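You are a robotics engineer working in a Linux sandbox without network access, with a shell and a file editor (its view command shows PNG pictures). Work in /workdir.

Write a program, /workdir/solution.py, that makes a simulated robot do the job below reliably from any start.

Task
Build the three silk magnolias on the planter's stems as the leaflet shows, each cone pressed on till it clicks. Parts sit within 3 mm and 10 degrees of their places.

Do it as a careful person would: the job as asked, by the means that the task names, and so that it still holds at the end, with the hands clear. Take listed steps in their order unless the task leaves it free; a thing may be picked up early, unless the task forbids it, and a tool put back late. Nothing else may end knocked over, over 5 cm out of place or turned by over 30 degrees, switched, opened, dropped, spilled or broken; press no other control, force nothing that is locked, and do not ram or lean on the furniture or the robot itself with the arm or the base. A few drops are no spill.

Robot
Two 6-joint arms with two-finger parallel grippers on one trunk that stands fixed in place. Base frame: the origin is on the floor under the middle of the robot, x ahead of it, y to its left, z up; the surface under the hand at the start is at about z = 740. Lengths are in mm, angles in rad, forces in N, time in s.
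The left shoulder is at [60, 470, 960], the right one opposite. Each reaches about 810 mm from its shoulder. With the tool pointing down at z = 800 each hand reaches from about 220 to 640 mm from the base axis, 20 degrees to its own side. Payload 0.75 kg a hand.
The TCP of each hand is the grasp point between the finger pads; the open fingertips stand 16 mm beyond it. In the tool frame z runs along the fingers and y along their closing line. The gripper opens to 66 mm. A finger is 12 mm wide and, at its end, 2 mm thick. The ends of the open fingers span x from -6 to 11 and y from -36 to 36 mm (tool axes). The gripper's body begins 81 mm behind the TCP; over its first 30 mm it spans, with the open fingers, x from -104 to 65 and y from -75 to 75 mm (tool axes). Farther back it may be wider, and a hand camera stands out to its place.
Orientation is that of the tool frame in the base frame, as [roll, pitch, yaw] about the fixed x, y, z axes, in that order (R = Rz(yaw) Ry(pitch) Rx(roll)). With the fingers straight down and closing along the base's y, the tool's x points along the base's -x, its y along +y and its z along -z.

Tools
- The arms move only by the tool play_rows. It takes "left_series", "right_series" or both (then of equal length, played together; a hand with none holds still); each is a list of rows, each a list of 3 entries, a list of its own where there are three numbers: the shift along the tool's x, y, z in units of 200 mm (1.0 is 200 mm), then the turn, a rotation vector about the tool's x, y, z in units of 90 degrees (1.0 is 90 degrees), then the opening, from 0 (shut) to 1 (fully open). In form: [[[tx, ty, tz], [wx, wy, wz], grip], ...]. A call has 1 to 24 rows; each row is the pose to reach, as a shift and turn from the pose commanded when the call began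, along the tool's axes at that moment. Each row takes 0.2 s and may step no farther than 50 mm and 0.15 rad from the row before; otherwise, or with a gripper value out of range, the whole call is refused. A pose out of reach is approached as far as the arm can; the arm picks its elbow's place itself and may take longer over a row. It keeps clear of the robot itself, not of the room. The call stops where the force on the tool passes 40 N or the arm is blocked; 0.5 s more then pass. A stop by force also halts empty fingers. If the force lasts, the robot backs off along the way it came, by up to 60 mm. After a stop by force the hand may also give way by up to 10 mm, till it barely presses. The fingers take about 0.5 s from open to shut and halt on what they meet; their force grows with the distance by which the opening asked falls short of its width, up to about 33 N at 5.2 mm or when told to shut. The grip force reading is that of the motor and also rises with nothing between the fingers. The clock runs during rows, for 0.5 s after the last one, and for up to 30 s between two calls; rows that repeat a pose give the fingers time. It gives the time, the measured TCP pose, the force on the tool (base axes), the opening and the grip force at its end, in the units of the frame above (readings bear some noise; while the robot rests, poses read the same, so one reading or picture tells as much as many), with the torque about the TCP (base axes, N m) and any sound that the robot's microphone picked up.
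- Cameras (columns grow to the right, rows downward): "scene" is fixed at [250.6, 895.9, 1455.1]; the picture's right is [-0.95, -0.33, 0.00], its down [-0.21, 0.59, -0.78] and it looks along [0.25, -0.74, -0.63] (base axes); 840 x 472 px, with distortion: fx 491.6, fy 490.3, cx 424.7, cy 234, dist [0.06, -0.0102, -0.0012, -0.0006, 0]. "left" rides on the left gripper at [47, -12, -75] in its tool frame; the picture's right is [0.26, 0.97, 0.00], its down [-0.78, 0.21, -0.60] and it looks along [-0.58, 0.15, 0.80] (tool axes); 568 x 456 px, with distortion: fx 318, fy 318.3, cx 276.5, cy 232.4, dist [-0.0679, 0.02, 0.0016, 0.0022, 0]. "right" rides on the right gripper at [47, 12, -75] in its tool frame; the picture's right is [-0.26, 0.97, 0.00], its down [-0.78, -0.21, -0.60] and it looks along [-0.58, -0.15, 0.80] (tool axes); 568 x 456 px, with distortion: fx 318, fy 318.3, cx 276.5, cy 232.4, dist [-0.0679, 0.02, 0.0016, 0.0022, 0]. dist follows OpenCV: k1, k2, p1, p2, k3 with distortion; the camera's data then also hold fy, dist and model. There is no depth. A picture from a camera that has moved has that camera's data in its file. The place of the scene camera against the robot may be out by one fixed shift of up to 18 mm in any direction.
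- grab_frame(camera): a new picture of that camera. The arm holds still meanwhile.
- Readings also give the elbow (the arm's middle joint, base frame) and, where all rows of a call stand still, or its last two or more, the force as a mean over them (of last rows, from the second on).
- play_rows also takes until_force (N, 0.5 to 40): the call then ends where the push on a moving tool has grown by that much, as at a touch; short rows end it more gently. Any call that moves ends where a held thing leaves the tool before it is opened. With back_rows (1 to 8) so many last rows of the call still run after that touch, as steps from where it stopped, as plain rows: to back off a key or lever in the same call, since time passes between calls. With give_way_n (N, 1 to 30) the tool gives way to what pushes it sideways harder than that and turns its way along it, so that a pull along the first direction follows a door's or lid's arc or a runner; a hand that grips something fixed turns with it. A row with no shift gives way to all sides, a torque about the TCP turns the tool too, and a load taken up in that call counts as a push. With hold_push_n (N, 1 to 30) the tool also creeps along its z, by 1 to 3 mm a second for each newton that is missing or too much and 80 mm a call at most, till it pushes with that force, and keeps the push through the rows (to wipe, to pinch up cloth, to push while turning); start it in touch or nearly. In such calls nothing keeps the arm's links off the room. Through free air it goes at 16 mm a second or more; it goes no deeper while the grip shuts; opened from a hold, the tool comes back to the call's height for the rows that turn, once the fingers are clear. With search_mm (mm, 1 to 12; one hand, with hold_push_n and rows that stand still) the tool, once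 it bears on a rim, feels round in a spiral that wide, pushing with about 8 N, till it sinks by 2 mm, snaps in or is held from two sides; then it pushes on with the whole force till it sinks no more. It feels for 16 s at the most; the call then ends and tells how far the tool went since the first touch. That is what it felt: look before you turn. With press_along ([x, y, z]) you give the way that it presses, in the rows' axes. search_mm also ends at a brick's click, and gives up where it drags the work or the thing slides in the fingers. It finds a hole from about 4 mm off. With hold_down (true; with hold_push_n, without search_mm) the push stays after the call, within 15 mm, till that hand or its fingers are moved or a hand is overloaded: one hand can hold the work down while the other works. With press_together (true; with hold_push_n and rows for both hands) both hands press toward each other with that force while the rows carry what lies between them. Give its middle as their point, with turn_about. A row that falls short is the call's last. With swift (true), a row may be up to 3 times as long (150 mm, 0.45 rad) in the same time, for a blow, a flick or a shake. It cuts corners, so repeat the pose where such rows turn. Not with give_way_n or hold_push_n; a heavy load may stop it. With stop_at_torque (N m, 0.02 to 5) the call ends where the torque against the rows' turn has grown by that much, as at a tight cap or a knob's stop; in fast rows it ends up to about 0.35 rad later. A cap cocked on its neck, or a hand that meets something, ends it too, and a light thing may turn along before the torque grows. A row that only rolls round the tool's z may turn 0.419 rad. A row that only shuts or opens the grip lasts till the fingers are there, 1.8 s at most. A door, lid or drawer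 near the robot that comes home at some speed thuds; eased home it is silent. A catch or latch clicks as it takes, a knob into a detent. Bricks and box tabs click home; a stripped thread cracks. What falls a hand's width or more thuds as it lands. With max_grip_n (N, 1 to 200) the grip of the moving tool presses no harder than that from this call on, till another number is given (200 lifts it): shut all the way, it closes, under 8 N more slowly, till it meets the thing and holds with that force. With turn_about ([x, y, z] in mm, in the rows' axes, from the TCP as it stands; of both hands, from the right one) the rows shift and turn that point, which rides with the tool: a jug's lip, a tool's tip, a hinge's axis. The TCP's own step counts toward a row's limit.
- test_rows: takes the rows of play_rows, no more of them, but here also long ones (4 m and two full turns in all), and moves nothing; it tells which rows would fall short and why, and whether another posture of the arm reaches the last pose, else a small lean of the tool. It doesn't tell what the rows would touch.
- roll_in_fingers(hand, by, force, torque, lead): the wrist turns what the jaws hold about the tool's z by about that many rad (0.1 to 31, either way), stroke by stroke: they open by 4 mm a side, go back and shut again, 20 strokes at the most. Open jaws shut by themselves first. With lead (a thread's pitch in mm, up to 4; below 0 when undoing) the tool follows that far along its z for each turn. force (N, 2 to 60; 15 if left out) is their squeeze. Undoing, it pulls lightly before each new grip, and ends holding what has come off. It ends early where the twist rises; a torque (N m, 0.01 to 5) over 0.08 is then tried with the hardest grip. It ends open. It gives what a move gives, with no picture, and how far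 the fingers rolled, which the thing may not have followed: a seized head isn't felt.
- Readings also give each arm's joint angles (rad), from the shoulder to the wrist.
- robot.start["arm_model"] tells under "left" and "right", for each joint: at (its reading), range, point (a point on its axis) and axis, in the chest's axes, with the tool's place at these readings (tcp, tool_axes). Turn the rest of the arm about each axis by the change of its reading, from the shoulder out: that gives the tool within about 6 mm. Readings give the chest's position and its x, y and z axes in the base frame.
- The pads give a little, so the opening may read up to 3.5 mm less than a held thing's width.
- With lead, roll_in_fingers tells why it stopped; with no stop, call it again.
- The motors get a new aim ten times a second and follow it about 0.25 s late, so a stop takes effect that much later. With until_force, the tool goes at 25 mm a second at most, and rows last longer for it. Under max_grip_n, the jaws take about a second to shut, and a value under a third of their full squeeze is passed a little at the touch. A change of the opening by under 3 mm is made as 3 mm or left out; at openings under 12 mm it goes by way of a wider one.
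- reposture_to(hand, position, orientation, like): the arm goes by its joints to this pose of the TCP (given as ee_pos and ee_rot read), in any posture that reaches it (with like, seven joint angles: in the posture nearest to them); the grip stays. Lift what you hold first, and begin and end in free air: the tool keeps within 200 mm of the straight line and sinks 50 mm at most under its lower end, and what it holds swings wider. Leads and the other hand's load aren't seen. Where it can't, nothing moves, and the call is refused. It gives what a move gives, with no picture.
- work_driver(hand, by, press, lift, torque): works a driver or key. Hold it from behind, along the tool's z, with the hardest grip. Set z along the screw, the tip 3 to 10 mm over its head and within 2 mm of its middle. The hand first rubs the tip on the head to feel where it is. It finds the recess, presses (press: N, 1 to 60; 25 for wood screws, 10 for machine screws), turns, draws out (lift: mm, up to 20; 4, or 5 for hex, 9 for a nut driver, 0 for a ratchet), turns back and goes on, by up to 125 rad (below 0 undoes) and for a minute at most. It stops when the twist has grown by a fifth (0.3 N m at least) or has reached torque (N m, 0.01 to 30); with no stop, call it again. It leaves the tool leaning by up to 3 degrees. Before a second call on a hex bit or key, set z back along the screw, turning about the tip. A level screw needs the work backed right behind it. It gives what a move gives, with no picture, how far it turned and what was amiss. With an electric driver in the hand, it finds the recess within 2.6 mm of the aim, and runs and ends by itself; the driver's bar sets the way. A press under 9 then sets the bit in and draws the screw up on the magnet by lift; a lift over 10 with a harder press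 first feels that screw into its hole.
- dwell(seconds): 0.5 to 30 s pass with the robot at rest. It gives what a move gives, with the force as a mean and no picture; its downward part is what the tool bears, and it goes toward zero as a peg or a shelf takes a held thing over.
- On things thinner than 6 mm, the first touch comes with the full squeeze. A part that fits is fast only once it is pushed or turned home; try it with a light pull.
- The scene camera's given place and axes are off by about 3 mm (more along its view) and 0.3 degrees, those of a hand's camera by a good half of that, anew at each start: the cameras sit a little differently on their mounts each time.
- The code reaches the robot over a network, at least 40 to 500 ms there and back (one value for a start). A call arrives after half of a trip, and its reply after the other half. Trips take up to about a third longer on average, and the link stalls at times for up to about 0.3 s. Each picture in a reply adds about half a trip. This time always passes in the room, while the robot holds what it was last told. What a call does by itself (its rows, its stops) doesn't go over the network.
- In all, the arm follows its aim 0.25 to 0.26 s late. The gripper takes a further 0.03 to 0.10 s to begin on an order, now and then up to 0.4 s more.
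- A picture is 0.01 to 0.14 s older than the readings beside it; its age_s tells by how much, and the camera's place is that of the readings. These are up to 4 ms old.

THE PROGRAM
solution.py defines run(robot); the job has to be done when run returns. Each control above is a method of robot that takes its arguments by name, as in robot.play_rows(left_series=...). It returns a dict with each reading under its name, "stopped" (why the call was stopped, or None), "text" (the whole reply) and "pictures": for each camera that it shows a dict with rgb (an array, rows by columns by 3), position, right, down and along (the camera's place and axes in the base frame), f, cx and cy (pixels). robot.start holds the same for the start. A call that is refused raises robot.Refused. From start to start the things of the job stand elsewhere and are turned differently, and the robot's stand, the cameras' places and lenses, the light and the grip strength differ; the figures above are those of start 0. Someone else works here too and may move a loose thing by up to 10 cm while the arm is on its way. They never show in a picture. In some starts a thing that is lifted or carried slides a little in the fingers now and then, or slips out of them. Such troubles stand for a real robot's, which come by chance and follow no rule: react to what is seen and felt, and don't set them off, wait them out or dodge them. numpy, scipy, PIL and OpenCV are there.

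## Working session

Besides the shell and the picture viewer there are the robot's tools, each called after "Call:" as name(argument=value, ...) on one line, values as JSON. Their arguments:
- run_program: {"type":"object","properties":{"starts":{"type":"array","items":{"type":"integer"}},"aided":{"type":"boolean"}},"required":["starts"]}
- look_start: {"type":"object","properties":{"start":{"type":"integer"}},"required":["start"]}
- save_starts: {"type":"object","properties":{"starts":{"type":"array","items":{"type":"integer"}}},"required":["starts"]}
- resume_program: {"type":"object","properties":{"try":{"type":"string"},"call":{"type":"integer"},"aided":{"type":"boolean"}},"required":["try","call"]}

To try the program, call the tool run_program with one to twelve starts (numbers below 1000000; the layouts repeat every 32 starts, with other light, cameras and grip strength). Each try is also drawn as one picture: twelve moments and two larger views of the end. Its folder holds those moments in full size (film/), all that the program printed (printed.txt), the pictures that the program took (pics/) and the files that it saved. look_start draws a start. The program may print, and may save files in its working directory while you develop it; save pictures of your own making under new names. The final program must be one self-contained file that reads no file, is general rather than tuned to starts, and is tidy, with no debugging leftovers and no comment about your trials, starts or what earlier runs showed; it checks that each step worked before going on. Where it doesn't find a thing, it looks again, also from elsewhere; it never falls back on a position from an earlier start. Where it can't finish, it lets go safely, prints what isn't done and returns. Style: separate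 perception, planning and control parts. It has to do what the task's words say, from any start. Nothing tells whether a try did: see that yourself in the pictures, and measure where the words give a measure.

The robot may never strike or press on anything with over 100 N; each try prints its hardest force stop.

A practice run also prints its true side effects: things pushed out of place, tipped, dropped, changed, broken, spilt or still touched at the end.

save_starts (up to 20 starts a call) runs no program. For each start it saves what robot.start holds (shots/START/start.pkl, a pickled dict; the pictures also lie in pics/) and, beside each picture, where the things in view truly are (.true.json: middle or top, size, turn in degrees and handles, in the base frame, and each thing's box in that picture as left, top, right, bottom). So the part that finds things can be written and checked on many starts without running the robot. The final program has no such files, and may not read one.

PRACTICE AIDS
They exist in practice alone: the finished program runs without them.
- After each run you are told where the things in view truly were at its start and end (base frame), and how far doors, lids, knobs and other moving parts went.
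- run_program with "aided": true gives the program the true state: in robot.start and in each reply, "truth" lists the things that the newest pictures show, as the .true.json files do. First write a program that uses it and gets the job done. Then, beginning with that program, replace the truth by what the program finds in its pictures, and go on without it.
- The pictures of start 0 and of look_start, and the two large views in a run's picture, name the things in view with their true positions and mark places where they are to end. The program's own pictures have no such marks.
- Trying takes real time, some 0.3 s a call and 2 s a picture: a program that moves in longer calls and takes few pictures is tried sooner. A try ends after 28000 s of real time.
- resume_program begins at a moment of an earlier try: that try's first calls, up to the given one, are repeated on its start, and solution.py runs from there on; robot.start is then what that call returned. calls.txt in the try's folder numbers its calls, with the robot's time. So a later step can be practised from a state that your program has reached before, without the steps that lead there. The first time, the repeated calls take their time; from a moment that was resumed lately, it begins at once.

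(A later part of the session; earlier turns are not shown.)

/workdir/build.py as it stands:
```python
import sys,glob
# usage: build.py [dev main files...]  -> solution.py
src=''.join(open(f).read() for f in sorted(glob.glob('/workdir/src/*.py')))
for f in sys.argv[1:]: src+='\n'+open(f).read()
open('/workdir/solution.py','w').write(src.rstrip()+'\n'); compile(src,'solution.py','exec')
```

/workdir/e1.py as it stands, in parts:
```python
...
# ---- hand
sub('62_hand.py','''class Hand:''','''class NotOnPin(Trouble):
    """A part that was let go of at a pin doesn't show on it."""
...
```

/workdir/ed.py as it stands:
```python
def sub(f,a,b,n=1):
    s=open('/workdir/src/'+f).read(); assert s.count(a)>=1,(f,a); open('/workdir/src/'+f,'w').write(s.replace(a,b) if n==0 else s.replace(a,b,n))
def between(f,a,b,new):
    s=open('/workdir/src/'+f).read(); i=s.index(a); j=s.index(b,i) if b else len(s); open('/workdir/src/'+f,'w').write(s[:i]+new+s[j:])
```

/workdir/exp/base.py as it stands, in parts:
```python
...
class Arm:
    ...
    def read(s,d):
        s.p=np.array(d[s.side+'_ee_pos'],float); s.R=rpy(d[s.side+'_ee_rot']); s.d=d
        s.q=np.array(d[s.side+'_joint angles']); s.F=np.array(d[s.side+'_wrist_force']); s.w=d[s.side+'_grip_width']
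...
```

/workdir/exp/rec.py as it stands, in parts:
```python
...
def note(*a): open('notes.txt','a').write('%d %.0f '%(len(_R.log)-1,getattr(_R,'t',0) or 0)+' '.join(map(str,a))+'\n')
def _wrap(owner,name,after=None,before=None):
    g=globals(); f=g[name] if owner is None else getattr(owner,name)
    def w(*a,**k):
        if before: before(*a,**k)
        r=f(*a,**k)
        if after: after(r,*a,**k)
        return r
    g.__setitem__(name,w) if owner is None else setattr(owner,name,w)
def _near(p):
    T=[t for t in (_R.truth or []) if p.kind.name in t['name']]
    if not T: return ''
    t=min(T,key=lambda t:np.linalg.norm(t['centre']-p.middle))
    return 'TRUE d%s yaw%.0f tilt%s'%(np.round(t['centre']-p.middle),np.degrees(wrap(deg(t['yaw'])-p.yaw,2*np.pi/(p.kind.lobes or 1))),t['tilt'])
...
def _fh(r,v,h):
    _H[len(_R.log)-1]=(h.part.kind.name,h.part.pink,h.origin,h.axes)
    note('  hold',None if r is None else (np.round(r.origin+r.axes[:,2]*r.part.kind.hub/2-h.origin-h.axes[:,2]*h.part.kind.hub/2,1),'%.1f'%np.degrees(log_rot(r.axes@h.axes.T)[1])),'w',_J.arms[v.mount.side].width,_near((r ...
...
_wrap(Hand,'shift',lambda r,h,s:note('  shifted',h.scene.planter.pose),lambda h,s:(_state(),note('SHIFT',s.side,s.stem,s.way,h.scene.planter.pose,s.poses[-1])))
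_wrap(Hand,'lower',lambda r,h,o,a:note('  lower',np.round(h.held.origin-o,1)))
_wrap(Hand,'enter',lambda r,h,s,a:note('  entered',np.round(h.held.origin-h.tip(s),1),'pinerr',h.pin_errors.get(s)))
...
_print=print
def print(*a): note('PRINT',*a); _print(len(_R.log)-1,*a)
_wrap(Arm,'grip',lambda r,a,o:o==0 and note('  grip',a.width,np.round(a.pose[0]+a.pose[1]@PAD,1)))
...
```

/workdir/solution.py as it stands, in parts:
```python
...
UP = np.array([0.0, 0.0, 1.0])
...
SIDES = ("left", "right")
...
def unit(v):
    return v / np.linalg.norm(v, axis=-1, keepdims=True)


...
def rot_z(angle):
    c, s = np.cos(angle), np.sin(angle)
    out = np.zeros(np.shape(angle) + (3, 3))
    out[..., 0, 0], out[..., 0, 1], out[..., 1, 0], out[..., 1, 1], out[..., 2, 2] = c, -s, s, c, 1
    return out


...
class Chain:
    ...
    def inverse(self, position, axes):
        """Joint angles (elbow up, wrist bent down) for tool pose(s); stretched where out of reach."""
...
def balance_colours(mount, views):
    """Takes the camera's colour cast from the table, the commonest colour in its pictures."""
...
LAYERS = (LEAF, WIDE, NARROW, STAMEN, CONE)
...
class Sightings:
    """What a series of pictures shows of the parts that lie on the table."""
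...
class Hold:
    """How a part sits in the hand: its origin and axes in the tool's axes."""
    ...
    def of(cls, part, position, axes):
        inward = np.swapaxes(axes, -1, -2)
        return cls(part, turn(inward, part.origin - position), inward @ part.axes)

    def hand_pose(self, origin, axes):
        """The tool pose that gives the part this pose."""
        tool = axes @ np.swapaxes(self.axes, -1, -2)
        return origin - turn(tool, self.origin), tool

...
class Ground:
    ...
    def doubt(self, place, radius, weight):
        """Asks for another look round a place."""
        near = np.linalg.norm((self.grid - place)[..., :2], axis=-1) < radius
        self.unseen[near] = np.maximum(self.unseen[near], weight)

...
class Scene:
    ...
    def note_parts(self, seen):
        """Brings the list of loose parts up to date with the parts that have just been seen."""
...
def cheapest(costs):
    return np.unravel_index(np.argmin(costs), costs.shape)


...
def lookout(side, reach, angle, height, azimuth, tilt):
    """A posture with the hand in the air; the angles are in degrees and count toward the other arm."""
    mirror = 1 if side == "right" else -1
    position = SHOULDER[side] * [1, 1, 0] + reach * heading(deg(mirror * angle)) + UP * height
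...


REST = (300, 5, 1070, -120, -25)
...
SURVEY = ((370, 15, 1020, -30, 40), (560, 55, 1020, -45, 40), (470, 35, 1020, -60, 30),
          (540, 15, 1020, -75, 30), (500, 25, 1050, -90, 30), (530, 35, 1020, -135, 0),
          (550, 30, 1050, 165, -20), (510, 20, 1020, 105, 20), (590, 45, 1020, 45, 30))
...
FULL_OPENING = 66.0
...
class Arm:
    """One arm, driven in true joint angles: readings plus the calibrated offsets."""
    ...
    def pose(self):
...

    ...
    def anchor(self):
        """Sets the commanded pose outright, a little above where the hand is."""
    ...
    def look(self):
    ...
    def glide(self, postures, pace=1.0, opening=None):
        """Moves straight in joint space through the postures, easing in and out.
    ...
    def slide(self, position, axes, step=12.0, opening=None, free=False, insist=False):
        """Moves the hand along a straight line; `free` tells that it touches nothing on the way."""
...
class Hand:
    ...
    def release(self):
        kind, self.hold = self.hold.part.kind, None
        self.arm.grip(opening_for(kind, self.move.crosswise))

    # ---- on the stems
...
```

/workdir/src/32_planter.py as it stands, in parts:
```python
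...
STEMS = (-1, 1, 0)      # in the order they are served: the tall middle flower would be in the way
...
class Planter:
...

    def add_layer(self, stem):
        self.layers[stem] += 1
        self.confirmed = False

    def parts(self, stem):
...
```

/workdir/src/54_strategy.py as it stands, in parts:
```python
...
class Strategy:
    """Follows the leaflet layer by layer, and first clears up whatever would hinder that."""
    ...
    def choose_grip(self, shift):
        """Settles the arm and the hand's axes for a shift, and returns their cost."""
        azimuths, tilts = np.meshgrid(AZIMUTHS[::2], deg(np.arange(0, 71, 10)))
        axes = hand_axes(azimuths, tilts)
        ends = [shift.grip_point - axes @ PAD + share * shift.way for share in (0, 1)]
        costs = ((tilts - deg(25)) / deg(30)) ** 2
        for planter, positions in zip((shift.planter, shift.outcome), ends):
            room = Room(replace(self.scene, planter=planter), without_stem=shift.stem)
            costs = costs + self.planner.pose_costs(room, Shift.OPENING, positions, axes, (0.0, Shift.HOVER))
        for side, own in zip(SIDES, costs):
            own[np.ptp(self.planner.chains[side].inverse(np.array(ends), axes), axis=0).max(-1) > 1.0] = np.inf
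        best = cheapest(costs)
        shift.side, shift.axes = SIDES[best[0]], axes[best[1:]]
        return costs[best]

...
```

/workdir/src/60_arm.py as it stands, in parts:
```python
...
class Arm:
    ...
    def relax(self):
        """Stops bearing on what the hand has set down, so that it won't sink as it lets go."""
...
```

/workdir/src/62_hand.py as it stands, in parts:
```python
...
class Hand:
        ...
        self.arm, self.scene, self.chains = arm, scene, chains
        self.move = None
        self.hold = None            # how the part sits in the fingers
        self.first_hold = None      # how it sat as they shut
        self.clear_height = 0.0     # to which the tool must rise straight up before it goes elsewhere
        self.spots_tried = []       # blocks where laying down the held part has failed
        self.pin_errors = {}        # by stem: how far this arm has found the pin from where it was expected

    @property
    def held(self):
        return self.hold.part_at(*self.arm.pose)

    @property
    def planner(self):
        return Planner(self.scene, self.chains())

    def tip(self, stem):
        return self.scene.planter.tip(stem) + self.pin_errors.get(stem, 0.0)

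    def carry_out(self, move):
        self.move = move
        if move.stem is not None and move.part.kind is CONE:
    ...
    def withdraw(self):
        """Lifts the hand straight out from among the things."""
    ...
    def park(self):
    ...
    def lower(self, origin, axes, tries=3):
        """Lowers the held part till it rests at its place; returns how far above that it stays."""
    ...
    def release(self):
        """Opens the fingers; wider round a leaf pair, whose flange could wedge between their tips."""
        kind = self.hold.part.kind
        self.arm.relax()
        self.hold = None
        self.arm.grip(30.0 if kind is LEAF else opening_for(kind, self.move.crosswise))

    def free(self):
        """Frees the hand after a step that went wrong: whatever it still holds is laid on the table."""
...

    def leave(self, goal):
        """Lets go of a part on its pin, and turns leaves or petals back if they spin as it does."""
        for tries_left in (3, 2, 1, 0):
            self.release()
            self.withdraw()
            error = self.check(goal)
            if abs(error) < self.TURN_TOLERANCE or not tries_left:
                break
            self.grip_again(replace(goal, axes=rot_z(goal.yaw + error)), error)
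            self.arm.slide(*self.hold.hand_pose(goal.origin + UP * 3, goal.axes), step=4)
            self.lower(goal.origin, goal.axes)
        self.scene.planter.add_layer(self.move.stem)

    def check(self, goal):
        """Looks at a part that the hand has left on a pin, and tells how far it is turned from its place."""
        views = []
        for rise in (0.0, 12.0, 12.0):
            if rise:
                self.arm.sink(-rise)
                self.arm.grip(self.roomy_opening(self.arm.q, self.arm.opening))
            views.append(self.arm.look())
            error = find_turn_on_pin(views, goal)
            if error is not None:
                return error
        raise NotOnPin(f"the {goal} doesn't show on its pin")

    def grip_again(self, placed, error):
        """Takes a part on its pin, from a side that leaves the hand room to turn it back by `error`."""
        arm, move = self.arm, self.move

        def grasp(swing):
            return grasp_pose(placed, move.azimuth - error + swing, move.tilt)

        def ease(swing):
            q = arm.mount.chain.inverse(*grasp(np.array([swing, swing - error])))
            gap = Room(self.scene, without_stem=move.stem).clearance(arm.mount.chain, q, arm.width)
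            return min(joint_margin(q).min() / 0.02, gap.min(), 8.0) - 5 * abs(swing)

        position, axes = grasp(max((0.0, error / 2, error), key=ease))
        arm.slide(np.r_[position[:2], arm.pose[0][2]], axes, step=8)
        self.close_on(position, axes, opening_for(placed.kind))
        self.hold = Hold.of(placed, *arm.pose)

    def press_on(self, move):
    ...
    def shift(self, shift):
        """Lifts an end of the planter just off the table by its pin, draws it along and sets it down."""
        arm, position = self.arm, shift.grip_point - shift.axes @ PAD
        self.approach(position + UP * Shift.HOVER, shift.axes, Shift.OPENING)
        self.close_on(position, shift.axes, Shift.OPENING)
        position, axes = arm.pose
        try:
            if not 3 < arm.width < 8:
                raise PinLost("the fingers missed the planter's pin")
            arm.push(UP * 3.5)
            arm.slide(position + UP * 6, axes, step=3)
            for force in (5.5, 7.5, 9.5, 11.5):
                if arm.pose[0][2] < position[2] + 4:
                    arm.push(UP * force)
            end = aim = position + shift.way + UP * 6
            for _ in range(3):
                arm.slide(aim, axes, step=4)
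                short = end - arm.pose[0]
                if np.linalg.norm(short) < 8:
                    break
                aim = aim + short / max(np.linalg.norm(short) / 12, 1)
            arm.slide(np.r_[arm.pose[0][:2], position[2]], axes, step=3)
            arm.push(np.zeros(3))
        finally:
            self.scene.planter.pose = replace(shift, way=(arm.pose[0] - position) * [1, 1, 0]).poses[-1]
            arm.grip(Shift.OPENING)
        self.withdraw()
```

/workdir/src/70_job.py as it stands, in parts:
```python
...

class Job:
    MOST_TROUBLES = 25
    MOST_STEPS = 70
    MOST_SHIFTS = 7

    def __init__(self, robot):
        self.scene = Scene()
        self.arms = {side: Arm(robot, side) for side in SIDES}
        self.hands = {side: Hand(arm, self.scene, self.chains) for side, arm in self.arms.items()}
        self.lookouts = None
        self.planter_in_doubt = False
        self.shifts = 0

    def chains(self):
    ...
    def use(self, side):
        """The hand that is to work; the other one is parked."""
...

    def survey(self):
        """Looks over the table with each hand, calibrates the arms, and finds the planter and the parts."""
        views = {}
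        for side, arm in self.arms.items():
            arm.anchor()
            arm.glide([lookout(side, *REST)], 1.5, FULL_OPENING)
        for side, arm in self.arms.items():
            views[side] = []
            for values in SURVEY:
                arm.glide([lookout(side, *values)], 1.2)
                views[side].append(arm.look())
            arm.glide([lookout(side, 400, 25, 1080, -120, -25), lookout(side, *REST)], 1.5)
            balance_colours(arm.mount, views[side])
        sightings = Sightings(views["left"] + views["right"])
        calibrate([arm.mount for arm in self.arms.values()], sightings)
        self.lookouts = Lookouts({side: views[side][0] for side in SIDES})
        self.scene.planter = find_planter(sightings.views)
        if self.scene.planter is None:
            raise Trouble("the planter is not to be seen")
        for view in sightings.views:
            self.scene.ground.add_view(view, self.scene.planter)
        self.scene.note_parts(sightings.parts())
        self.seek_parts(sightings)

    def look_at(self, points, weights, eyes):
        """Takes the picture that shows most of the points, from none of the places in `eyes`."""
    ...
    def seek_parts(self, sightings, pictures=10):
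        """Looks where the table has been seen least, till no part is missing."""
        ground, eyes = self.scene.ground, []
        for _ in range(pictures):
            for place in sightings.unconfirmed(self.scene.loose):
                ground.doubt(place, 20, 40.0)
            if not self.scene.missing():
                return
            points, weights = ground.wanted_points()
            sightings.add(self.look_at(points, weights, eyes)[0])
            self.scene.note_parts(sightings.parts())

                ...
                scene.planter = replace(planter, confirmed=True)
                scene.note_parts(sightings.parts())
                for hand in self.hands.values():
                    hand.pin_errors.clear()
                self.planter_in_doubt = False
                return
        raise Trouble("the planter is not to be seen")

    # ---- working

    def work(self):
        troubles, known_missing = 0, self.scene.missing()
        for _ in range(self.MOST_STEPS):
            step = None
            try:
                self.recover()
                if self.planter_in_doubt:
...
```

```bash
cd /workdir; export OMP_NUM_THREADS=1 OPENBLAS_NUM_THREADS=1
cat > e2.py <<'E'
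from ed import *
between('62_hand.py','    def leave(self','    def check(','''    def leave(self, goal):
        """Lets go of a part on its pin, and turns leaves or petals back if they spin as it does."""
        self.scene.planter.add_layer(self.move.stem)
        for tries_left in range(5, -1, -1):
            if self.hold:
                self.release()
            self.withdraw()
            error = self.check(goal)
            if abs(error) < self.TURN_TOLERANCE:
                return
            if tries_left:
                with suppress(Trouble):     # whatever comes of it, the part is looked at again
                    self.turn_back(replace(goal, axes=rot_z(goal.yaw + error)), np.clip(error, -0.55, 0.55))
        print(f"The {goal} stays turned by {np.degrees(error):.0f} degrees.")

''')
sub('62_hand.py','''        views = []
        for rise in (0.0, 12''','''        views = []
        self.arm.anchor()
        for rise in (0.0, 12''')
sub('62_hand.py','''    def grip_again(self, placed, error):
        """Takes a part on its pin, from a side that leaves the hand room to turn it back by `error`."""''','''    def turn_back(self, placed, error):
        """Takes a part on its pin from a side that leaves the hand room, and turns it back by `error`."""''')
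sub('62_hand.py','''        self.hold = Hold.of(placed, *arm.pose)
''','''        self.hold, axes = Hold.of(placed, *arm.pose), rot_z(placed.yaw - error)
        arm.slide(*self.hold.hand_pose(placed.origin + UP * 3, axes), step=4)
        self.lower(placed.origin, axes)
''')
sub('62_hand.py','''        kind = self.hold.part.kind
        self.arm.relax()
        self.hold = None
''','''        kind, self.hold = self.hold.part.kind, None
        self.arm.relax()
''')
between('62_hand.py','            end = aim = position','            arm.slide(np.r_[arm.pose[0][:2], position[2]]','''            end = aim = position + shift.way + UP * 6
            arm.slide(aim - shift.way + unit(shift.way) * 6, axes, step=1)
            for _ in range(3):
                arm.slide(aim, axes, step=2)
                short = end - arm.pose[0]
                if np.linalg.norm(short) < 8:
                    break
                aim = aim + short / max(np.linalg.norm(short) / 12, 1)
''')
between('54_strategy.py','''        for side, own in zip(SIDES, costs):
            own[np.ptp''','        best = cheapest(costs)','''        for side, own in zip(SIDES, costs):
            q = self.planner.chains[side].inverse(np.array(ends), axes)
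            own += np.exp((0.95 - q[..., 2].min(0)) / 0.15)     # a stretched elbow reads friction as a great force
            own[np.ptp(q, axis=0).max(-1) > 1.0] = np.inf
''')

# ---- job
sub('70_job.py','''        self.arms = {side: Arm(robot, side) for side in SIDES}
''','''        self.arms = {}
        self.arms.update({side: Arm(robot, side, self.arms) for side in SIDES})
''')
sub('70_job.py','''        self.shifts = 0
''','''        self.surveys = self.shifts = 0
''')
between('70_job.py','    def survey(self):','        sightings = Sightings(views["left"]','''    def survey(self):
        """Looks over the table with each hand, calibrates the arms, and finds the planter and the parts.

        Each time it is tried again, it looks from other places."""
        views, change = {}, np.multiply((-15, 6, 10, 8, 0), (0, 1, -0.5, 2)[self.surveys % 4])
        self.surveys += 1
        for side, arm in self.arms.items():
            arm.anchor()
            arm.glide([lookout(side, *REST)], 1.5, FULL_OPENING)
        for side, arm in self.arms.items():
            views[side] = []
            arm.anchor()
            for values in SURVEY:
                arm.glide([lookout(side, *(values + change))], 1.2)
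                views[side].append(arm.look())
            arm.glide([lookout(side, 400, 25, 1080, -120, -25), lookout(side, *REST)], 1.5)
            balance_colours(arm.mount, views[side])
''')
sub('70_job.py','''        self.scene.note_parts(sightings.parts())
        self.seek_parts(sightings)
''','''        self.scene.note_parts(sightings.parts())
        self.seek_parts(sightings)
''')
between('70_job.py','    # ---- working',None,'''    def trace(self, move):
        """Seeks a part that doesn't show on its pin; unless it lies on the table, it is on the pin after all."""
        planter = self.scene.planter
        missing = self.scene.missing()[move.part.sort]
        planter.add_layer(move.stem, -1)
        self.scene.ground.doubt(planter.tip(move.stem), 170, 10.0)
        try:
            self.seek_parts(Sightings(), 6)
        finally:
            if self.scene.missing()[move.part.sort] > missing:
                planter.add_layer(move.stem)

    # ---- working

    def next_step(self):
        """Brings what is known of the scene up to date, and plans the next step in it; None if there is none."""
        for hand in self.hands.values():
            hand.free()
        if self.scene.planter is None:
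            self.survey()
        elif self.planter_in_doubt:
            self.measure_planter()
        if self.scene.missing() - self.sought:
            self.seek_parts(Sightings())
        return Strategy(self.scene, self.chains()).next_step(self.shifts < self.MOST_SHIFTS)

    def perform(self, step):
        hand = self.use(step.side)
        if isinstance(step, Shift):
            self.shifts += 1
            self.planter_in_doubt = True
            hand.shift(step)
            return
        try:
            hand.carry_out(step)
        except NotOnPin as doubt:
            print(doubt)
            self.trace(step)
        except Trouble as trouble:
            self.planter_in_doubt |= isinstance(trouble, PinLost)
            if not isinstance(trouble, Surprise):
                step.part.mishaps.append(step)
            raise

    def work(self):
        troubles = rethinks = 0
        for _ in range(self.MOST_STEPS):
            try:
                step = self.next_step()
                if step is not None:
                    self.perform(step)
                elif self.scene.planter.complete or rethinks == self.MOST_RETHINKS:
                    return
                else:
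                    rethinks += 1
                    self.planter_in_doubt, self.sought = True, Counter()
            except FAULTS as trouble:
                print(trouble)
                troubles += 1
                if troubles > self.MOST_TROUBLES:
                    return

    def finish(self):
        """Lets go, takes the hands away and tells what is left undone."""
        for hand in self.hands.values():
            for attempt in range(5):
                try:
                    if hand.hold and attempt == 3:
                        hand.release()
                    hand.free()
                    hand.park()
                    break
                except FAULTS as trouble:
                    print(trouble)
        if self.scene.planter is None:
            print("Not done: none of the flowers is built.")
            return
        for stem in STEMS:
            wanted = self.scene.planter.wanted(stem)
            if wanted:
                print(f"Not done: stem {stem + 2} still lacks:", ", ".join(map(str, wanted)))


def run(robot):
    job = Job(robot)
    try:
        job.work()
    finally:
        job.finish()
''')
sub('70_job.py','''class Job:
    MOST_TROUBLES = 25
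    MOST_STEPS = 70
''','''FAULTS = (Trouble, ValueError, cv2.error)     # the last two come of pictures that defy the fits


class Job:
    MOST_TROUBLES = 25
    MOST_STEPS = 80
    MOST_RETHINKS = 2       # how often everything is looked at afresh when no step is found
''')
sub('70_job.py','''        self.planter_in_doubt = False
        self.surveys''','''        self.planter_in_doubt = False
        self.sought = Counter()     # the parts that were still missing after the last search
        self.surveys''')
sub('70_job.py','''            if not self.scene.missing():
                return
''','''            if not self.scene.missing():
                break
''')
sub('70_job.py','''            self.scene.note_parts(sightings.parts())

    def measure_planter''','''            self.scene.note_parts(sightings.parts())
        self.sought = self.scene.missing()

    def measure_planter''')
sub('32_planter.py','''    def add_layer(self, stem):
        self.layers[stem] += 1''','''    @property
    def complete(self):
        return all(count == len(LAYERS) for count in self.layers.values())

    def add_layer(self, stem, count=1):
        self.layers[stem] += count''')
s=open('exp/rec.py').read()
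import re
s=re.sub(r"_wrap\(None,'find_yaw_on_pin'.*\n","_wrap(None,'find_turn_on_pin',lambda r,v,p:note('  turn',len(v),None if r is None else '%.0f'%np.degrees(r),_near(p)))\n_wrap(None,'fit_cone_hold',lambda r,v,h:_fh(r,v,h))\n",s)
s=s.replace("lambda r,h,o,a:note('  lower'","lambda r,h,o,a,n=3:note('  lower'")
s=s.replace("def print(*a): note('PRINT',*a);","def print(*a): note('PRINT',*a,_tb.format_exc() if a and isinstance(a[0],Exception) and not isinstance(a[0],Trouble) else '');")
open('exp/rec.py','w').write(s)
E
python3 e2.py; python3 build.py exp/rec.py; python3 -m pyflakes solution.py 2>/dev/null | head; cat pa.sh; cat plan_all.py | head -50
```

```text
export OMP_NUM_THREADS=1 OPENBLAS_NUM_THREADS=1
python3 plan_all.py $(seq 0 2 30) > o1.txt 2>&1 &
python3 plan_all.py $(seq 1 2 31) > o2.txt 2>&1
wait
cat o1.txt o2.txt | sort -n > o.txt
exec(open('off.py').read())
SC=scenes()
def routeok(S,m):
    p=m.part; ch=CH[m.side]; pos,ax=grasp_pose(p,m.azimuth,m.tilt); h=Hold.of(p,pos,ax); a=ch.inverse(pos+HOVER*UP,ax)
    pos2,ax2=h.hand_pose(m.goal.origin,m.goal.axes); lift=HOVER if m.stem is None else S.planter.tip(m.stem)[2]-m.goal.origin[2]+PIN_HOVER
    b=ch.inverse(pos2+lift*UP,ax2); assert joint_margin(b)>0
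    return find_route(ch,Room(S,p),a,b,p.kind.width,h.balls()) is not None and find_route(ch,Room(S),lookout(m.side,*REST),a,30) is not None
for s in map(int,sys.argv[1:]):
    S=SC[s]; o=[]; t=time.time(); n=0
    for k in range(50):
        m=Strategy(S,CH).next_step(n<7)
        if m is None: break
        if isinstance(m,Shift):
            d=m.poses[-1]-S.planter.pose; o.append('SHIFT[%s%d %.0f,%.0f,%.0f]'%(m.side[0],m.stem,d[0],d[1],np.degrees(d[2]))); S.planter.pose=m.poses[-1]; n+=1; continue
        tag=m.part.kind.name[0]+m.side[0].upper()+('' if routeok(S,m) else 'NOROUTE'); S.loose.remove(m.part)
        if m.stem is None: m.goal.relays=m.part.relays+1; S.loose.append(m.goal); tag+='>'
        else: S.planter.layers[m.stem]+=1; tag+='%.0f'%m.cost
        o.append(tag)
    print(s,'OK' if not S.loose else 'LEFT '+str([str(p) for p in S.loose]),len(o),' '.join(o),'%.0fs'%(time.time()-t),flush=True)
```

```bash
cd /workdir; export OMP_NUM_THREADS=1 OPENBLAS_NUM_THREADS=1
python3 - <<'E'
from ed import *
sub('70_job.py','''        if self.scene.missing() - self.sought:''','''        self.sought &= self.scene.missing()
        if self.scene.missing() - self.sought:''')
E
python3 build.py exp/rec.py; cp o.txt o_old.txt; (bash pa.sh > /dev/null 2>&1 &)
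```

```text
(no output)
```

Call:
run_program(starts=[3,5,14,21], aided=true)

```text
start 3: the program ran to its end; ended at 1277 s after 741 calls; force stops 5, the hardest at 40 N; side effects: none; picture: runs/020_start3/film.png
truly, at the start (base frame, mm): stem planter middle [605.0, -78.0, 847.0], turned -106.0 degrees; leaf pair middle [571.0, 153.0, 746.0], turned -49.0 degrees; wide petal ring middle [458.0, 295.0, 751.0], turned 90.0 degrees; narrow petal ring middle [341.0, -261.0, 756.0], turned -84.0 degrees; stamen ring middle [396.0, -148.0, 745.0], turned -54.0 degrees; leaf pair middle [620.0, -292.0, 746.0], turned -168.0 degrees; wide petal ring middle [414.0, 160.0, 751.0], turned -76.0 degrees; narrow petal ring middle [552.0, -431.0, 756.0], turned 55.0 degrees; stamen ring middle [329.0, -85.0, 745.0], turned -88.0 degrees; leaf pair middle [760.0, -372.0, 746.0], turned 38.0 degrees; wide petal ring middle [596.0, 280.0, 751.0], turned 6.0 degrees; narrow petal ring middle [471.0, -307.0, 756.0], turned -19.0 degrees; stamen ring middle [396.0, 30.0, 745.0], turned 140.0 degrees; flower cone middle [449.0, -201.0, 748.0], turned -166.0 degrees; flower cone middle [424.0, -82.0, 748.0], turned -118.0 degrees; flower cone middle [489.0, -27.0, 748.0], turned 103.0 degrees
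truly, at the end (base frame, mm): stem planter middle [582.0, -65.0, 847.0], turned -95.0 degrees; leaf pair middle [593.0, 59.0, 861.0], turned -95.0 degrees; wide petal ring middle [593.0, 57.0, 878.0], turned -95.0 degrees; narrow petal ring middle [571.0, -187.0, 895.0], turned 85.0 degrees; stamen ring middle [582.0, -65.0, 941.0], turned 28.0 degrees; leaf pair middle [572.0, -188.0, 861.0], turned -93.0 degrees; wide petal ring middle [582.0, -67.0, 923.0], turned -94.0 degrees; narrow petal ring middle [581.0, -64.0, 940.0], turned 146.0 degrees; stamen ring middle [593.0, 59.0, 896.0], turned -53.0 degrees; leaf pair middle [582.0, -65.0, 906.0], turned 86.0 degrees; wide petal ring middle [570.0, -187.0, 878.0], turned 146.0 degrees; narrow petal ring middle [594.0, 59.0, 895.0], turned 27.0 degrees; stamen ring middle [571.0, -188.0, 896.0], turned 121.0 degrees; flower cone middle [572.0, -188.0, 914.0], turned -81.0 degrees; flower cone middle [593.0, 59.0, 914.0], turned 141.0 degrees; flower cone middle [582.0, -65.0, 959.0], turned 175.0 degrees
57 the left arm was stopped: stopped in row 7 (left hand): the force on the tool passed its limit at 40 N (the readings are from after the stop); the commanded pose is now the measured one
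85 the left arm was stopped: stopped in row 5 (left hand): the force on the tool passed its limit at 40 N (the readings are from after the stop); the commanded pose is now the measured one
114 the left arm was stopped: stopped in row 5 (left hand): the force on the tool passed its limit at 40 N (the readings are from after the stop); the commanded pose is now the measured one
143 the left arm was stopped: stopped in row 6 (left hand): the force on the tool passed its limit at 40 N (the readings are from after the stop); the commanded pose is now the measured one
172 the left arm was stopped: stopped in row 6 (left hand): the force on the tool passed its limit at 40 N (the readings are from after the stop); the commanded pose is now the measured one

start 5: the program ran to its end; ended at 954 s after 579 calls; force stops 0; side effects: none; picture: runs/020_start5/film.png
truly, at the start (base frame, mm): stem planter middle [520.0, 71.0, 847.0], turned -1.0 degrees; leaf pair middle [634.0, 276.0, 746.0], turned -113.0 degrees; wide petal ring middle [315.0, 432.0, 751.0], turned -146.0 degrees; narrow petal ring middle [319.0, -288.0, 756.0], turned -147.0 degrees; stamen ring middle [567.0, 178.0, 745.0], turned 83.0 degrees; leaf pair middle [597.0, -226.0, 746.0], turned 83.0 degrees; wide petal ring middle [350.0, 275.0, 751.0], turned -88.0 degrees; narrow petal ring middle [478.0, -218.0, 756.0], turned -95.0 degrees; stamen ring middle [545.0, 282.0, 745.0], turned 4.0 degrees; leaf pair middle [489.0, -311.0, 746.0], turned 161.0 degrees; wide petal ring middle [490.0, 424.0, 751.0], turned -101.0 degrees; narrow petal ring middle [354.0, -173.0, 756.0], turned -169.0 degrees; stamen ring middle [471.0, -18.0, 745.0], turned -51.0 degrees; flower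 cone middle [530.0, -10.0, 748.0], turned 156.0 degrees; flower cone middle [318.0, -79.0, 748.0], turned 107.0 degrees; flower cone middle [483.0, 189.0, 748.0], turned -39.0 degrees
truly, at the end (base frame, mm): stem planter middle [446.0, 57.0, 847.0], turned 4.0 degrees; leaf pair middle [570.0, 66.0, 861.0], turned -177.0 degrees; wide petal ring middle [324.0, 48.0, 878.0], turned 6.0 degrees; narrow petal ring middle [569.0, 66.0, 895.0], turned -178.0 degrees; stamen ring middle [570.0, 66.0, 896.0], turned 78.0 degrees; leaf pair middle [446.0, 57.0, 906.0], turned -177.0 degrees; wide petal ring middle [447.0, 58.0, 923.0], turned 61.0 degrees; narrow petal ring middle [448.0, 57.0, 940.0], turned 5.0 degrees; stamen ring middle [323.0, 48.0, 896.0], turned 71.0 degrees; leaf pair middle [323.0, 47.0, 861.0], turned 4.0 degrees; wide petal ring middle [572.0, 66.0, 878.0], turned 3.0 degrees; narrow petal ring middle [324.0, 48.0, 895.0], turned 9.0 degrees; stamen ring middle [446.0, 57.0, 941.0], turned -81.0 degrees; flower cone middle [446.0, 57.0, 959.0], turned -125.0 degrees; flower cone middle [322.0, 48.0, 914.0], turned 157.0 degrees; flower cone middle [570.0, 66.0, 914.0], turned 116.0 degrees

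start 14: the program ran to its end; ended at 1257 s after 637 calls; force stops 6, the hardest at 40 N; side effects: none; picture: runs/020_start14/film.png
truly, at the start (base frame, mm): stem planter middle [513.0, -22.0, 847.0], turned -5.0 degrees; leaf pair middle [552.0, 298.0, 746.0], turned 20.0 degrees; wide petal ring middle [393.0, 436.0, 751.0], turned -100.0 degrees; narrow petal ring middle [305.0, -248.0, 756.0], turned 40.0 degrees; stamen ring middle [595.0, 213.0, 745.0], turned 92.0 degrees; leaf pair middle [433.0, -133.0, 746.0], turned 167.0 degrees; wide petal ring middle [373.0, 253.0, 751.0], turned 100.0 degrees; narrow petal ring middle [439.0, -255.0, 756.0], turned 15.0 degrees; stamen ring middle [357.0, 89.0, 745.0], turned -28.0 degrees; leaf pair middle [625.0, -236.0, 746.0], turned -56.0 degrees; wide petal ring middle [630.0, 432.0, 751.0], turned -148.0 degrees; narrow petal ring middle [296.0, -73.0, 756.0], turned -2.0 degrees; stamen ring middle [586.0, 84.0, 745.0], turned -172.0 degrees; flower cone middle [287.0, 132.0, 748.0], turned 49.0 degrees; flower cone middle [643.0, 213.0, 748.0], turned 179.0 degrees; flower cone middle [494.0, 92.0, 748.0], turned -101.0 degrees
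truly, at the end (base frame, mm): stem planter middle [497.0, -14.0, 847.0], turned -13.0 degrees; leaf pair middle [619.0, -40.0, 861.0], turned 167.0 degrees; wide petal ring middle [378.0, 15.0, 878.0], turned 46.0 degrees; narrow petal ring middle [376.0, 12.0, 895.0], turned -133.0 degrees; stamen ring middle [376.0, 13.0, 896.0], turned 66.0 degrees; leaf pair middle [497.0, -14.0, 906.0], turned 165.0 degrees; wide petal ring middle [497.0, -16.0, 923.0], turned -76.0 degrees; narrow petal ring middle [497.0, -15.0, 940.0], turned -70.0 degrees; stamen ring middle [357.0, 89.0, 745.0], turned -28.0 degrees; leaf pair middle [376.0, 13.0, 861.0], turned -14.0 degrees; wide petal ring middle [619.0, -40.0, 878.0], turned 47.0 degrees; narrow petal ring middle [578.0, -208.0, 756.0], turned -88.0 degrees; stamen ring middle [497.0, -14.0, 941.0], turned -175.0 degrees; flower cone middle [376.0, 13.0, 914.0], turned -134.0 degrees; flower cone middle [497.0, -14.0, 959.0], turned 112.0 degrees; flower cone middle [494.0, 92.0, 748.0], turned -101.0 degrees
90 the right arm was stopped: stopped in row 8 (right hand): the force on the tool passed its limit at 40 N (the readings are from after the stop); the commanded pose is now the measured one
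121 the right arm was stopped: stopped in row 9 (right hand): the force on the tool passed its limit at 40 N (the readings are from after the stop); the commanded pose is now the measured one
149 the right arm was stopped: stopped in row 9 (right hand): the force on the tool passed its limit at 40 N (the readings are from after the stop); the commanded pose is now the measured one
180 the right arm was stopped: stopped in row 9 (right hand): the force on the tool passed its limit at 40 N (the readings are from after the stop); the commanded pose is now the measured one
208 the right arm was stopped: stopped in row 8 (right hand): the force on the tool passed its limit at 40 N (the readings are from after the stop); the commanded pose is now the measured one
236 the right arm was stopped: stopped in row 9 (right hand): the force on the tool passed its limit at 40 N (the readings are from after the stop); the commanded pose is now the measured one
637 Not done: stem 1 still lacks: narrow petal ring, stamen ring, cone

start 21: the program ran to its end; ended at 1102 s after 656 calls; force stops 0; side effects: none; picture: runs/020_start21/film.png
truly, at the start (base frame, mm): stem planter middle [536.0, 74.0, 847.0], turned -93.0 degrees; leaf pair middle [606.0, 299.0, 746.0], turned -40.0 degrees; wide petal ring middle [398.0, 428.0, 751.0], turned -98.0 degrees; narrow petal ring middle [325.0, -276.0, 756.0], turned -95.0 degrees; stamen ring middle [335.0, 57.0, 745.0], turned 82.0 degrees; leaf pair middle [645.0, 43.0, 746.0], turned -102.0 degrees; wide petal ring middle [370.0, 230.0, 751.0], turned -132.0 degrees; narrow petal ring middle [568.0, -261.0, 756.0], turned 93.0 degrees; stamen ring middle [288.0, -129.0, 745.0], turned 64.0 degrees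; leaf pair middle [410.0, -261.0, 746.0], turned -90.0 degrees; wide petal ring middle [545.0, 435.0, 751.0], turned -95.0 degrees; narrow petal ring middle [371.0, -128.0, 756.0], turned 154.0 degrees; stamen ring middle [317.0, 110.0, 745.0], turned -97.0 degrees; flower cone middle [405.0, -2.0, 748.0], turned -38.0 degrees; flower cone middle [713.0, -190.0, 748.0], turned 5.0 degrees; flower cone middle [544.0, -109.0, 748.0], turned -36.0 degrees
truly, at the end (base frame, mm): stem planter middle [470.0, 102.0, 847.0], turned -102.0 degrees; leaf pair middle [494.0, 223.0, 861.0], turned -102.0 degrees; wide petal ring middle [496.0, 224.0, 878.0], turned 17.0 degrees; narrow petal ring middle [445.0, -18.0, 895.0], turned 78.0 degrees; stamen ring middle [470.0, 102.0, 941.0], turned 15.0 degrees; leaf pair middle [470.0, 102.0, 906.0], turned -101.0 degrees; wide petal ring middle [469.0, 103.0, 923.0], turned 138.0 degrees; narrow petal ring middle [468.0, 101.0, 940.0], turned -161.0 degrees; stamen ring middle [445.0, -19.0, 896.0], turned -162.0 degrees; leaf pair middle [445.0, -19.0, 861.0], turned 80.0 degrees; wide petal ring middle [444.0, -18.0, 878.0], turned 139.0 degrees; narrow petal ring middle [493.0, 224.0, 895.0], turned 137.0 degrees; stamen ring middle [494.0, 224.0, 896.0], turned 128.0 degrees; flower cone middle [470.0, 102.0, 959.0], turned -175.0 degrees; flower cone middle [494.0, 224.0, 914.0], turned 82.0 degrees; flower cone middle [445.0, -19.0, 914.0], turned -166.0 degrees
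101 the fingers missed the cone
104 the cone isn't where it was
430 the pink narrow petal ring or its neighbours lie otherwise than planned
```

```bash
cd /workdir; export OMP_NUM_THREADS=1 OPENBLAS_NUM_THREADS=1; cat calls.py; grep -n "SHIFT\|shifted\|planter" runs/020_start14/notes.txt | cut -c1-170 | head -24; python3 calls.py 020_start14 78 92; python3 calls.py 020_start3 47 58
```

```text
import sys,pickle,numpy as np
np.set_printoptions(precision=2,suppress=True,linewidth=200)
L=pickle.load(open(f'runs/{sys.argv[1]}/log.pkl','rb'))
for i in range(int(sys.argv[2]),int(sys.argv[3])+1):
    n,k,d=L[i]
    if n=='grab_frame': print(i,'pic'); continue
    if 'refused' in d: print(i,n,'REFUSED',d['refused'][:200]); continue
    s=k.get('hand') or ('left' if 'left_series' in k else 'right'); rows=k.get(s+'_series')
    print(i,n[:4],s[0],rows and len(rows),rows and np.round(np.array(rows[-1][0])*200,1),'t%.1f'%d['t'],np.array(d[s+'_ee_pos']),'F',np.array(d[s+'_wrist_force']),'q',np.delete(d[s+'_joint angles'],2),'w',d[s+'_grip_width'],(d['stopped'] or '')[:60],d.get('heard') or '','OOR' if 'out of reach' in d['text'] else '')
2:42 63 planter 18 [510.73 -20.15   3.07] 1279 0.88 [([513.0, -22.0, 847.0], -5.0, 0)]
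3:42 63 SHIFT left 1 [-13.02  27.03   0.  ] [510.73 -20.15   3.07] [496.28  -4.79   2.97]
11:63 131   shifted [491.57  -5.58   2.98]
16:75 163 planter 4 [491.47  -5.93   2.98] 536 0.86 [([494.0, -7.0, 847.0], -10.0, 0)]
17:75 163 SHIFT right -1 [-32.84 -40.32  -0.  ] [491.47  -5.93   2.98] [464.16 -24.62   2.8 ]
29:105 233 planter 4 [492.11  -7.5    2.97] 516 0.83 [([494.0, -9.0, 847.0], -10.0, 0)]
30:105 233 SHIFT right -1 [-33.33 -39.91  -0.  ] [492.11  -7.5    2.97] [464.57 -25.85   2.79]
43:136 301 planter 4 [492.95  -9.07   2.96] 532 0.86 [([495.0, -10.0, 847.0], -11.0, 0)]
44:136 301 SHIFT right -1 [-33.77 -39.55  -0.  ] [492.95  -9.07   2.96] [465.21 -27.11   2.78]
57:164 367 planter 4 [493.88  -9.88   2.95] 530 0.86 [([496.0, -11.0, 847.0], -11.0, 0)]
58:164 367 SHIFT right -1 [-34.01 -39.34  -0.  ] [493.88  -9.88   2.95] [466.03 -27.76   2.77]
71:195 436 planter 4 [494.17 -11.08   2.94] 530 0.86 [([496.0, -12.0, 847.0], -12.0, 0)]
72:195 436 SHIFT right -1 [-34.33 -39.06  -0.  ] [494.17 -11.08   2.94] [466.17 -28.73   2.76]
85:223 502 planter 4 [494.42 -11.26   2.94] 548 0.87 [([496.0, -13.0, 847.0], -12.0, 0)]
86:223 502 SHIFT right -1 [-34.5 -38.9  -0. ] [494.42 -11.26   2.94] [466.35 -28.78   2.76]
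99:251 569 planter 4 [494.98 -12.74   2.93] 481 0.79 [([497.0, -14.0, 847.0], -13.0, 0)]
249:624 1221 planter 4 [494.83 -12.66   2.93] 358 0.84 [([497.0, -14.0, 847.0], -13.0, 0)]
254:636 1252 planter 4 [494.97 -12.54   2.93] 334 0.78 [([497.0, -14.0, 847.0], -13.0, 0)]
78 play r 4 [-16.1   1.2  13.4] t180.0 [615.1 -41.2 920.9] F [2.9 2.1 3.9] q [0.59 0.83 0.97 0.46 0.54 2.59] w 20.1   
79 play r 6 [-10.8   0.3   9.1] t181.8 [615.9 -40.5 907.1] F [ 2.4 -0.1  4.2] q [0.59 0.85 0.98 0.48 0.5  2.56] w 20.1   
80 play r 2 [-0.4 -1.2  0.8] t182.9 [614.3 -38.5 905. ] F [ 0.1 -1.4  2.8] q [0.6  0.85 0.98 0.48 0.5  2.58] w 20.1   
81 play r 2 [-0.1  3.  -0. ] t184.0 [614.8 -39.2 902.4] F [-6.3 -5.3  1.2] q [0.6  0.86 0.98 0.47 0.5  2.57] w 20.1   
82 play r 2 [ 17.8   0.4 -13.3] t185.0 [615.5 -40.  902. ] F [ 6.5  3.9 -3.7] q [0.6  0.86 0.98 0.46 0.5  2.57] w 20.1   
83 play r 1 [0. 0. 0.] t186.1 [615.4 -39.8 902.2] F [ 3.2  2.  -0.5] q [0.6  0.86 0.98 0.46 0.5  2.57] w 5.8   
84 play r 3 [ 7.2  0.7 -3.6] t187.3 [615.3 -39.8 902.2] F [13.3  8.9 -1.6] q [0.6  0.86 0.98 0.45 0.5  2.59] w 5.8   
85 play r 4 [ 7.1  1.9 -4.1] t188.8 [614.7 -40.9 903.4] F [ 5.8  3.7 -5.5] q [0.6  0.86 0.97 0.45 0.52 2.59] w 5.8   
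86 play r 3 [ 4.1  0.4 -2.1] t190.1 [614.2 -40.  904.4] F [ 7.   4.3 -4.7] q [0.6  0.85 0.97 0.45 0.52 2.58] w 5.4   
87 play r 3 [ 4.1  0.4 -2.1] t191.3 [613.8 -39.8 905. ] F [ -6.1  -2.4 -13.5] q [0.6  0.85 0.97 0.45 0.53 2.58] w 5.4   
88 play r 3 [ 4.1  0.4 -2.1] t192.6 [613.3 -36.9 907.2] F [ -5.6  -2.6 -14.4] q [0.6  0.85 0.96 0.45 0.53 2.57] w 5.4   
89 play r 10 [-10.4   0.4  -2.4] t194.9 [615.6 -43.2 902.3] F [-4.7 -2.2 -0.6] q [0.59 0.85 1.   0.46 0.49 2.57] w 5.8 stopped in row 8 (right hand): the force on the tool passed   
90 play r 1 [0. 0. 0.] t196.4 [615.7 -43.6 902.1] F [-2.9 -2.7  0. ] q [0.59 0.85 1.   0.46 0.49 2.58] w 19.7   
91 play r 6 [ 59.2  -0.7 -46.8] t198.2 [617.4 -42.5 959.3] F [ 2.4  2.1 -6.7] q [0.59 0.79 0.93 0.38 0.58 2.66] w 19.7   
92 repo r None None t199.2 [616.7 -43.3 956.2] F [ 4.7  2.3 -2.2] q [0.59 0.79 0.94 0.38 0.58 2.66] w 19.7   
47 play l 2 [ 21.8  -1.  -15.1] t80.5 [635.3  47.5 905.8] F [ 19.7 -11.3  -2.4] q [0.57 0.91 0.87 0.44 0.56 2.58] w 20.0   
48 play l 2 [-13.4  -0.3  11.1] t81.6 [636.8  46.9 908.3] F [-10.8   7.1   0.9] q [0.57 0.91 0.87 0.44 0.56 2.6 ] w 20.0   
49 play l 1 [0. 0. 0.] t82.6 [636.6  46.1 908.2] F [-3.5  3.4  2.7] q [0.57 0.91 0.87 0.44 0.55 2.59] w 5.6   
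50 play l 3 [ 7.3 -0.6 -3.8] t83.8 [636.5  46.  908.3] F [-17.1  11.5  -2.5] q [0.57 0.91 0.86 0.43 0.56 2.6 ] w 5.6   
51 play l 4 [ 27.6  -0.1 -19.1] t85.2 [635.8  46.3 908.4] F [  9.7  -6.2 -12.3] q [0.57 0.91 0.86 0.44 0.57 2.59] w 5.6   
52 play l 3 [ 4.2 -0.3 -2.1] t86.3 [635.5  46.3 908.6] F [  0.8  -1.1 -14.1] q [0.57 0.91 0.86 0.44 0.57 2.59] w 5.6   
53 play l 3 [ 4.2 -0.3 -2.1] t87.5 [635.5  45.7 909.5] F [  3.8  -2.1 -15.1] q [0.57 0.91 0.86 0.44 0.57 2.6 ] w 5.6   
54 play l 3 [ 4.2 -0.3 -2.1] t88.7 [635.6  45.1 910.3] F [ 13.   -8.6 -14.5] q [0.57 0.91 0.86 0.45 0.57 2.58] w 5.6   
55 play l 3 [ 4.2 -0.3 -2.1] t89.9 [636.   41.8 915.6] F [ 14.   -9.7 -14.5] q [0.57 0.91 0.85 0.45 0.56 2.58] w 5.6   
56 play l 10 [-10.1   1.7  -1.5] t91.8 [637.3  46.2 908.3] F [-9.5  5.1 -1.7] q [0.57 0.91 0.88 0.44 0.54 2.6 ] w 5.8 stopped in row 7 (left hand): the force on the tool passed i  
57 play l 1 [0. 0. 0.] t93.2 [637.   46.6 907.8] F [-7.7  4.3 -1.3] q [0.57 0.91 0.87 0.44 0.54 2.6 ] w 19.6   
58 play l 6 [ 59.3   0.3 -46. ] t95.0 [638.3  45.1 965.7] F [ 5.1 -3.3 -5.5] q [0.57 0.85 0.81 0.39 0.62 2.65] w 19.6   
```

```bash
cd /workdir; grep SHIFT o.txt | cut -c1-260; grep -c OK o.txt
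```

```text
0 OK 21 SHIFT[l-1 -39,-10,-16] sL> lL1 lR2 lR> lL1 wL0 wL2 wL1 nL1 nR1 nR> nL1 sL0 sR2 sL1 cR3 cR> cL3 cL> cL3 13s
2 OK 23 sR> SHIFT[r1 -30,35,-15] lL> cR> cL> lR1 lL1 lR1 wL0 wL> wL> wR3 wL1 nR0 nL2 nR1 sR1 sL1 sR1 cR3 cL3 cL> cL3 36s
3 OK 22 SHIFT[l-1 -26,10,11] cL> lR1 lL2 lR4 wL1 wL> wR1 wL> wR2 nR0 nR> nL1 nR1 sR1 sL1 sR1 cR4 cR> cL3 cL> cR3 17s
5 OK 20 SHIFT[l-1 -74,1,0] lR1 lL1 lR3 wL0 wL1 wL0 nR0 nR> nL2 nR2 sL1 sL2 sR2 cR> cR3 cR> cL4 cL> cL3 21s
6 OK 25 sR> nL> sL> SHIFT[l1 -40,4,16] SHIFT[r-1 -26,-10,-11] cL> cL> lL1 lR1 lR5 wL0 wL1 wL2 nR1 nL1 nR> nL1 sR1 sL1 sL1 cR3 cR> cL3 cL> cL3 151s
7 OK 20 SHIFT[l-1 -19,6,6] cR> lL1 lR> lL1 lR3 wL0 wL1 wL1 nR0 nL1 nR2 sR0 sL1 sL2 cR3 cR> cL3 cR> cR3 22s
10 OK 21 SHIFT[l-1 -15,6,6] sL> sL> lR1 lL1 lR3 wL1 wL> wR1 wR2 nR0 nR> nL1 nR1 sR1 sL1 sL> sR1 cR3 cL4 cR5 18s
11 OK 21 SHIFT[r1 -40,-4,-16] sL> cR> cR> lR1 lL1 lR2 wL0 wL4 wL1 nR0 nL1 nR1 sL1 sL4 sL4 cR3 cR> cL3 cR> cR3 111s
13 OK 23 SHIFT[l-1 -40,7,16] sL> cL> lL1 lR3 lR> lL1 wL0 wL2 wL1 nL1 nR1 nR> nL1 sL0 sR2 sL1 cL> cL3 cL> cR3 cL> cL3 73s
14 OK 23 SHIFT[r-1 -14,16,-5] SHIFT[r1 -28,-18,-10] sL> lR1 lR2 lL2 wL0 nR> wL> wR1 wL1 nR0 nR1 nR1 sL1 sL> sR1 sL1 cL3 cL> cR4 cL> cL3 72s
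21 OK 23 SHIFT[l-1 -24,29,9] SHIFT[r1 -28,-5,-11] cL> lR0 lL1 SHIFT[r1 -12,15,-6] lL> lL2 wL0 wL1 wL1 nR0 nL2 nR> nL1 sR1 sL1 sL1 cR4 cR> cL3 cR> cR3 39s
23 OK 18 SHIFT[r1 -44,14,-15] lL1 lR1 lR4 wL0 wL> wL> wR1 wL1 nR0 nL1 nR2 sR0 sL1 sL2 cR3 cL3 cR5 14s
24 OK 19 SHIFT[r-1 5,-30,0] lR1 lL1 lR2 wL0 wL> wR1 wR4 nR0 nR> nL1 nR1 sR1 sL1 sR3 cL3 cR3 cL> cR3 17s
26 OK 21 SHIFT[r-1 -53,22,-20] lL> lL1 lR3 lR> lL1 wL0 wL2 wL0 nL1 nR1 nR> nL1 sL1 sR1 sL1 cL3 cL> cL3 cR> cL3 27s
28 OK 21 SHIFT[r1 -28,-2,-11] sL> cR> cL> lR1 lL1 lR3 wL0 wL1 wL0 nR0 nL4 nR3 sL1 sR1 sL1 cR7 cL> cL3 cR> cR2 21s
30 OK 21 SHIFT[r-1 -13,-17,-5] sL> lR1 lL1 lR> lR2 wL0 wL> wR1 wL3 nR0 nL2 nR2 sL1 sR1 sL4 cR3 cR> cL3 cL> cL3 18s
32
```

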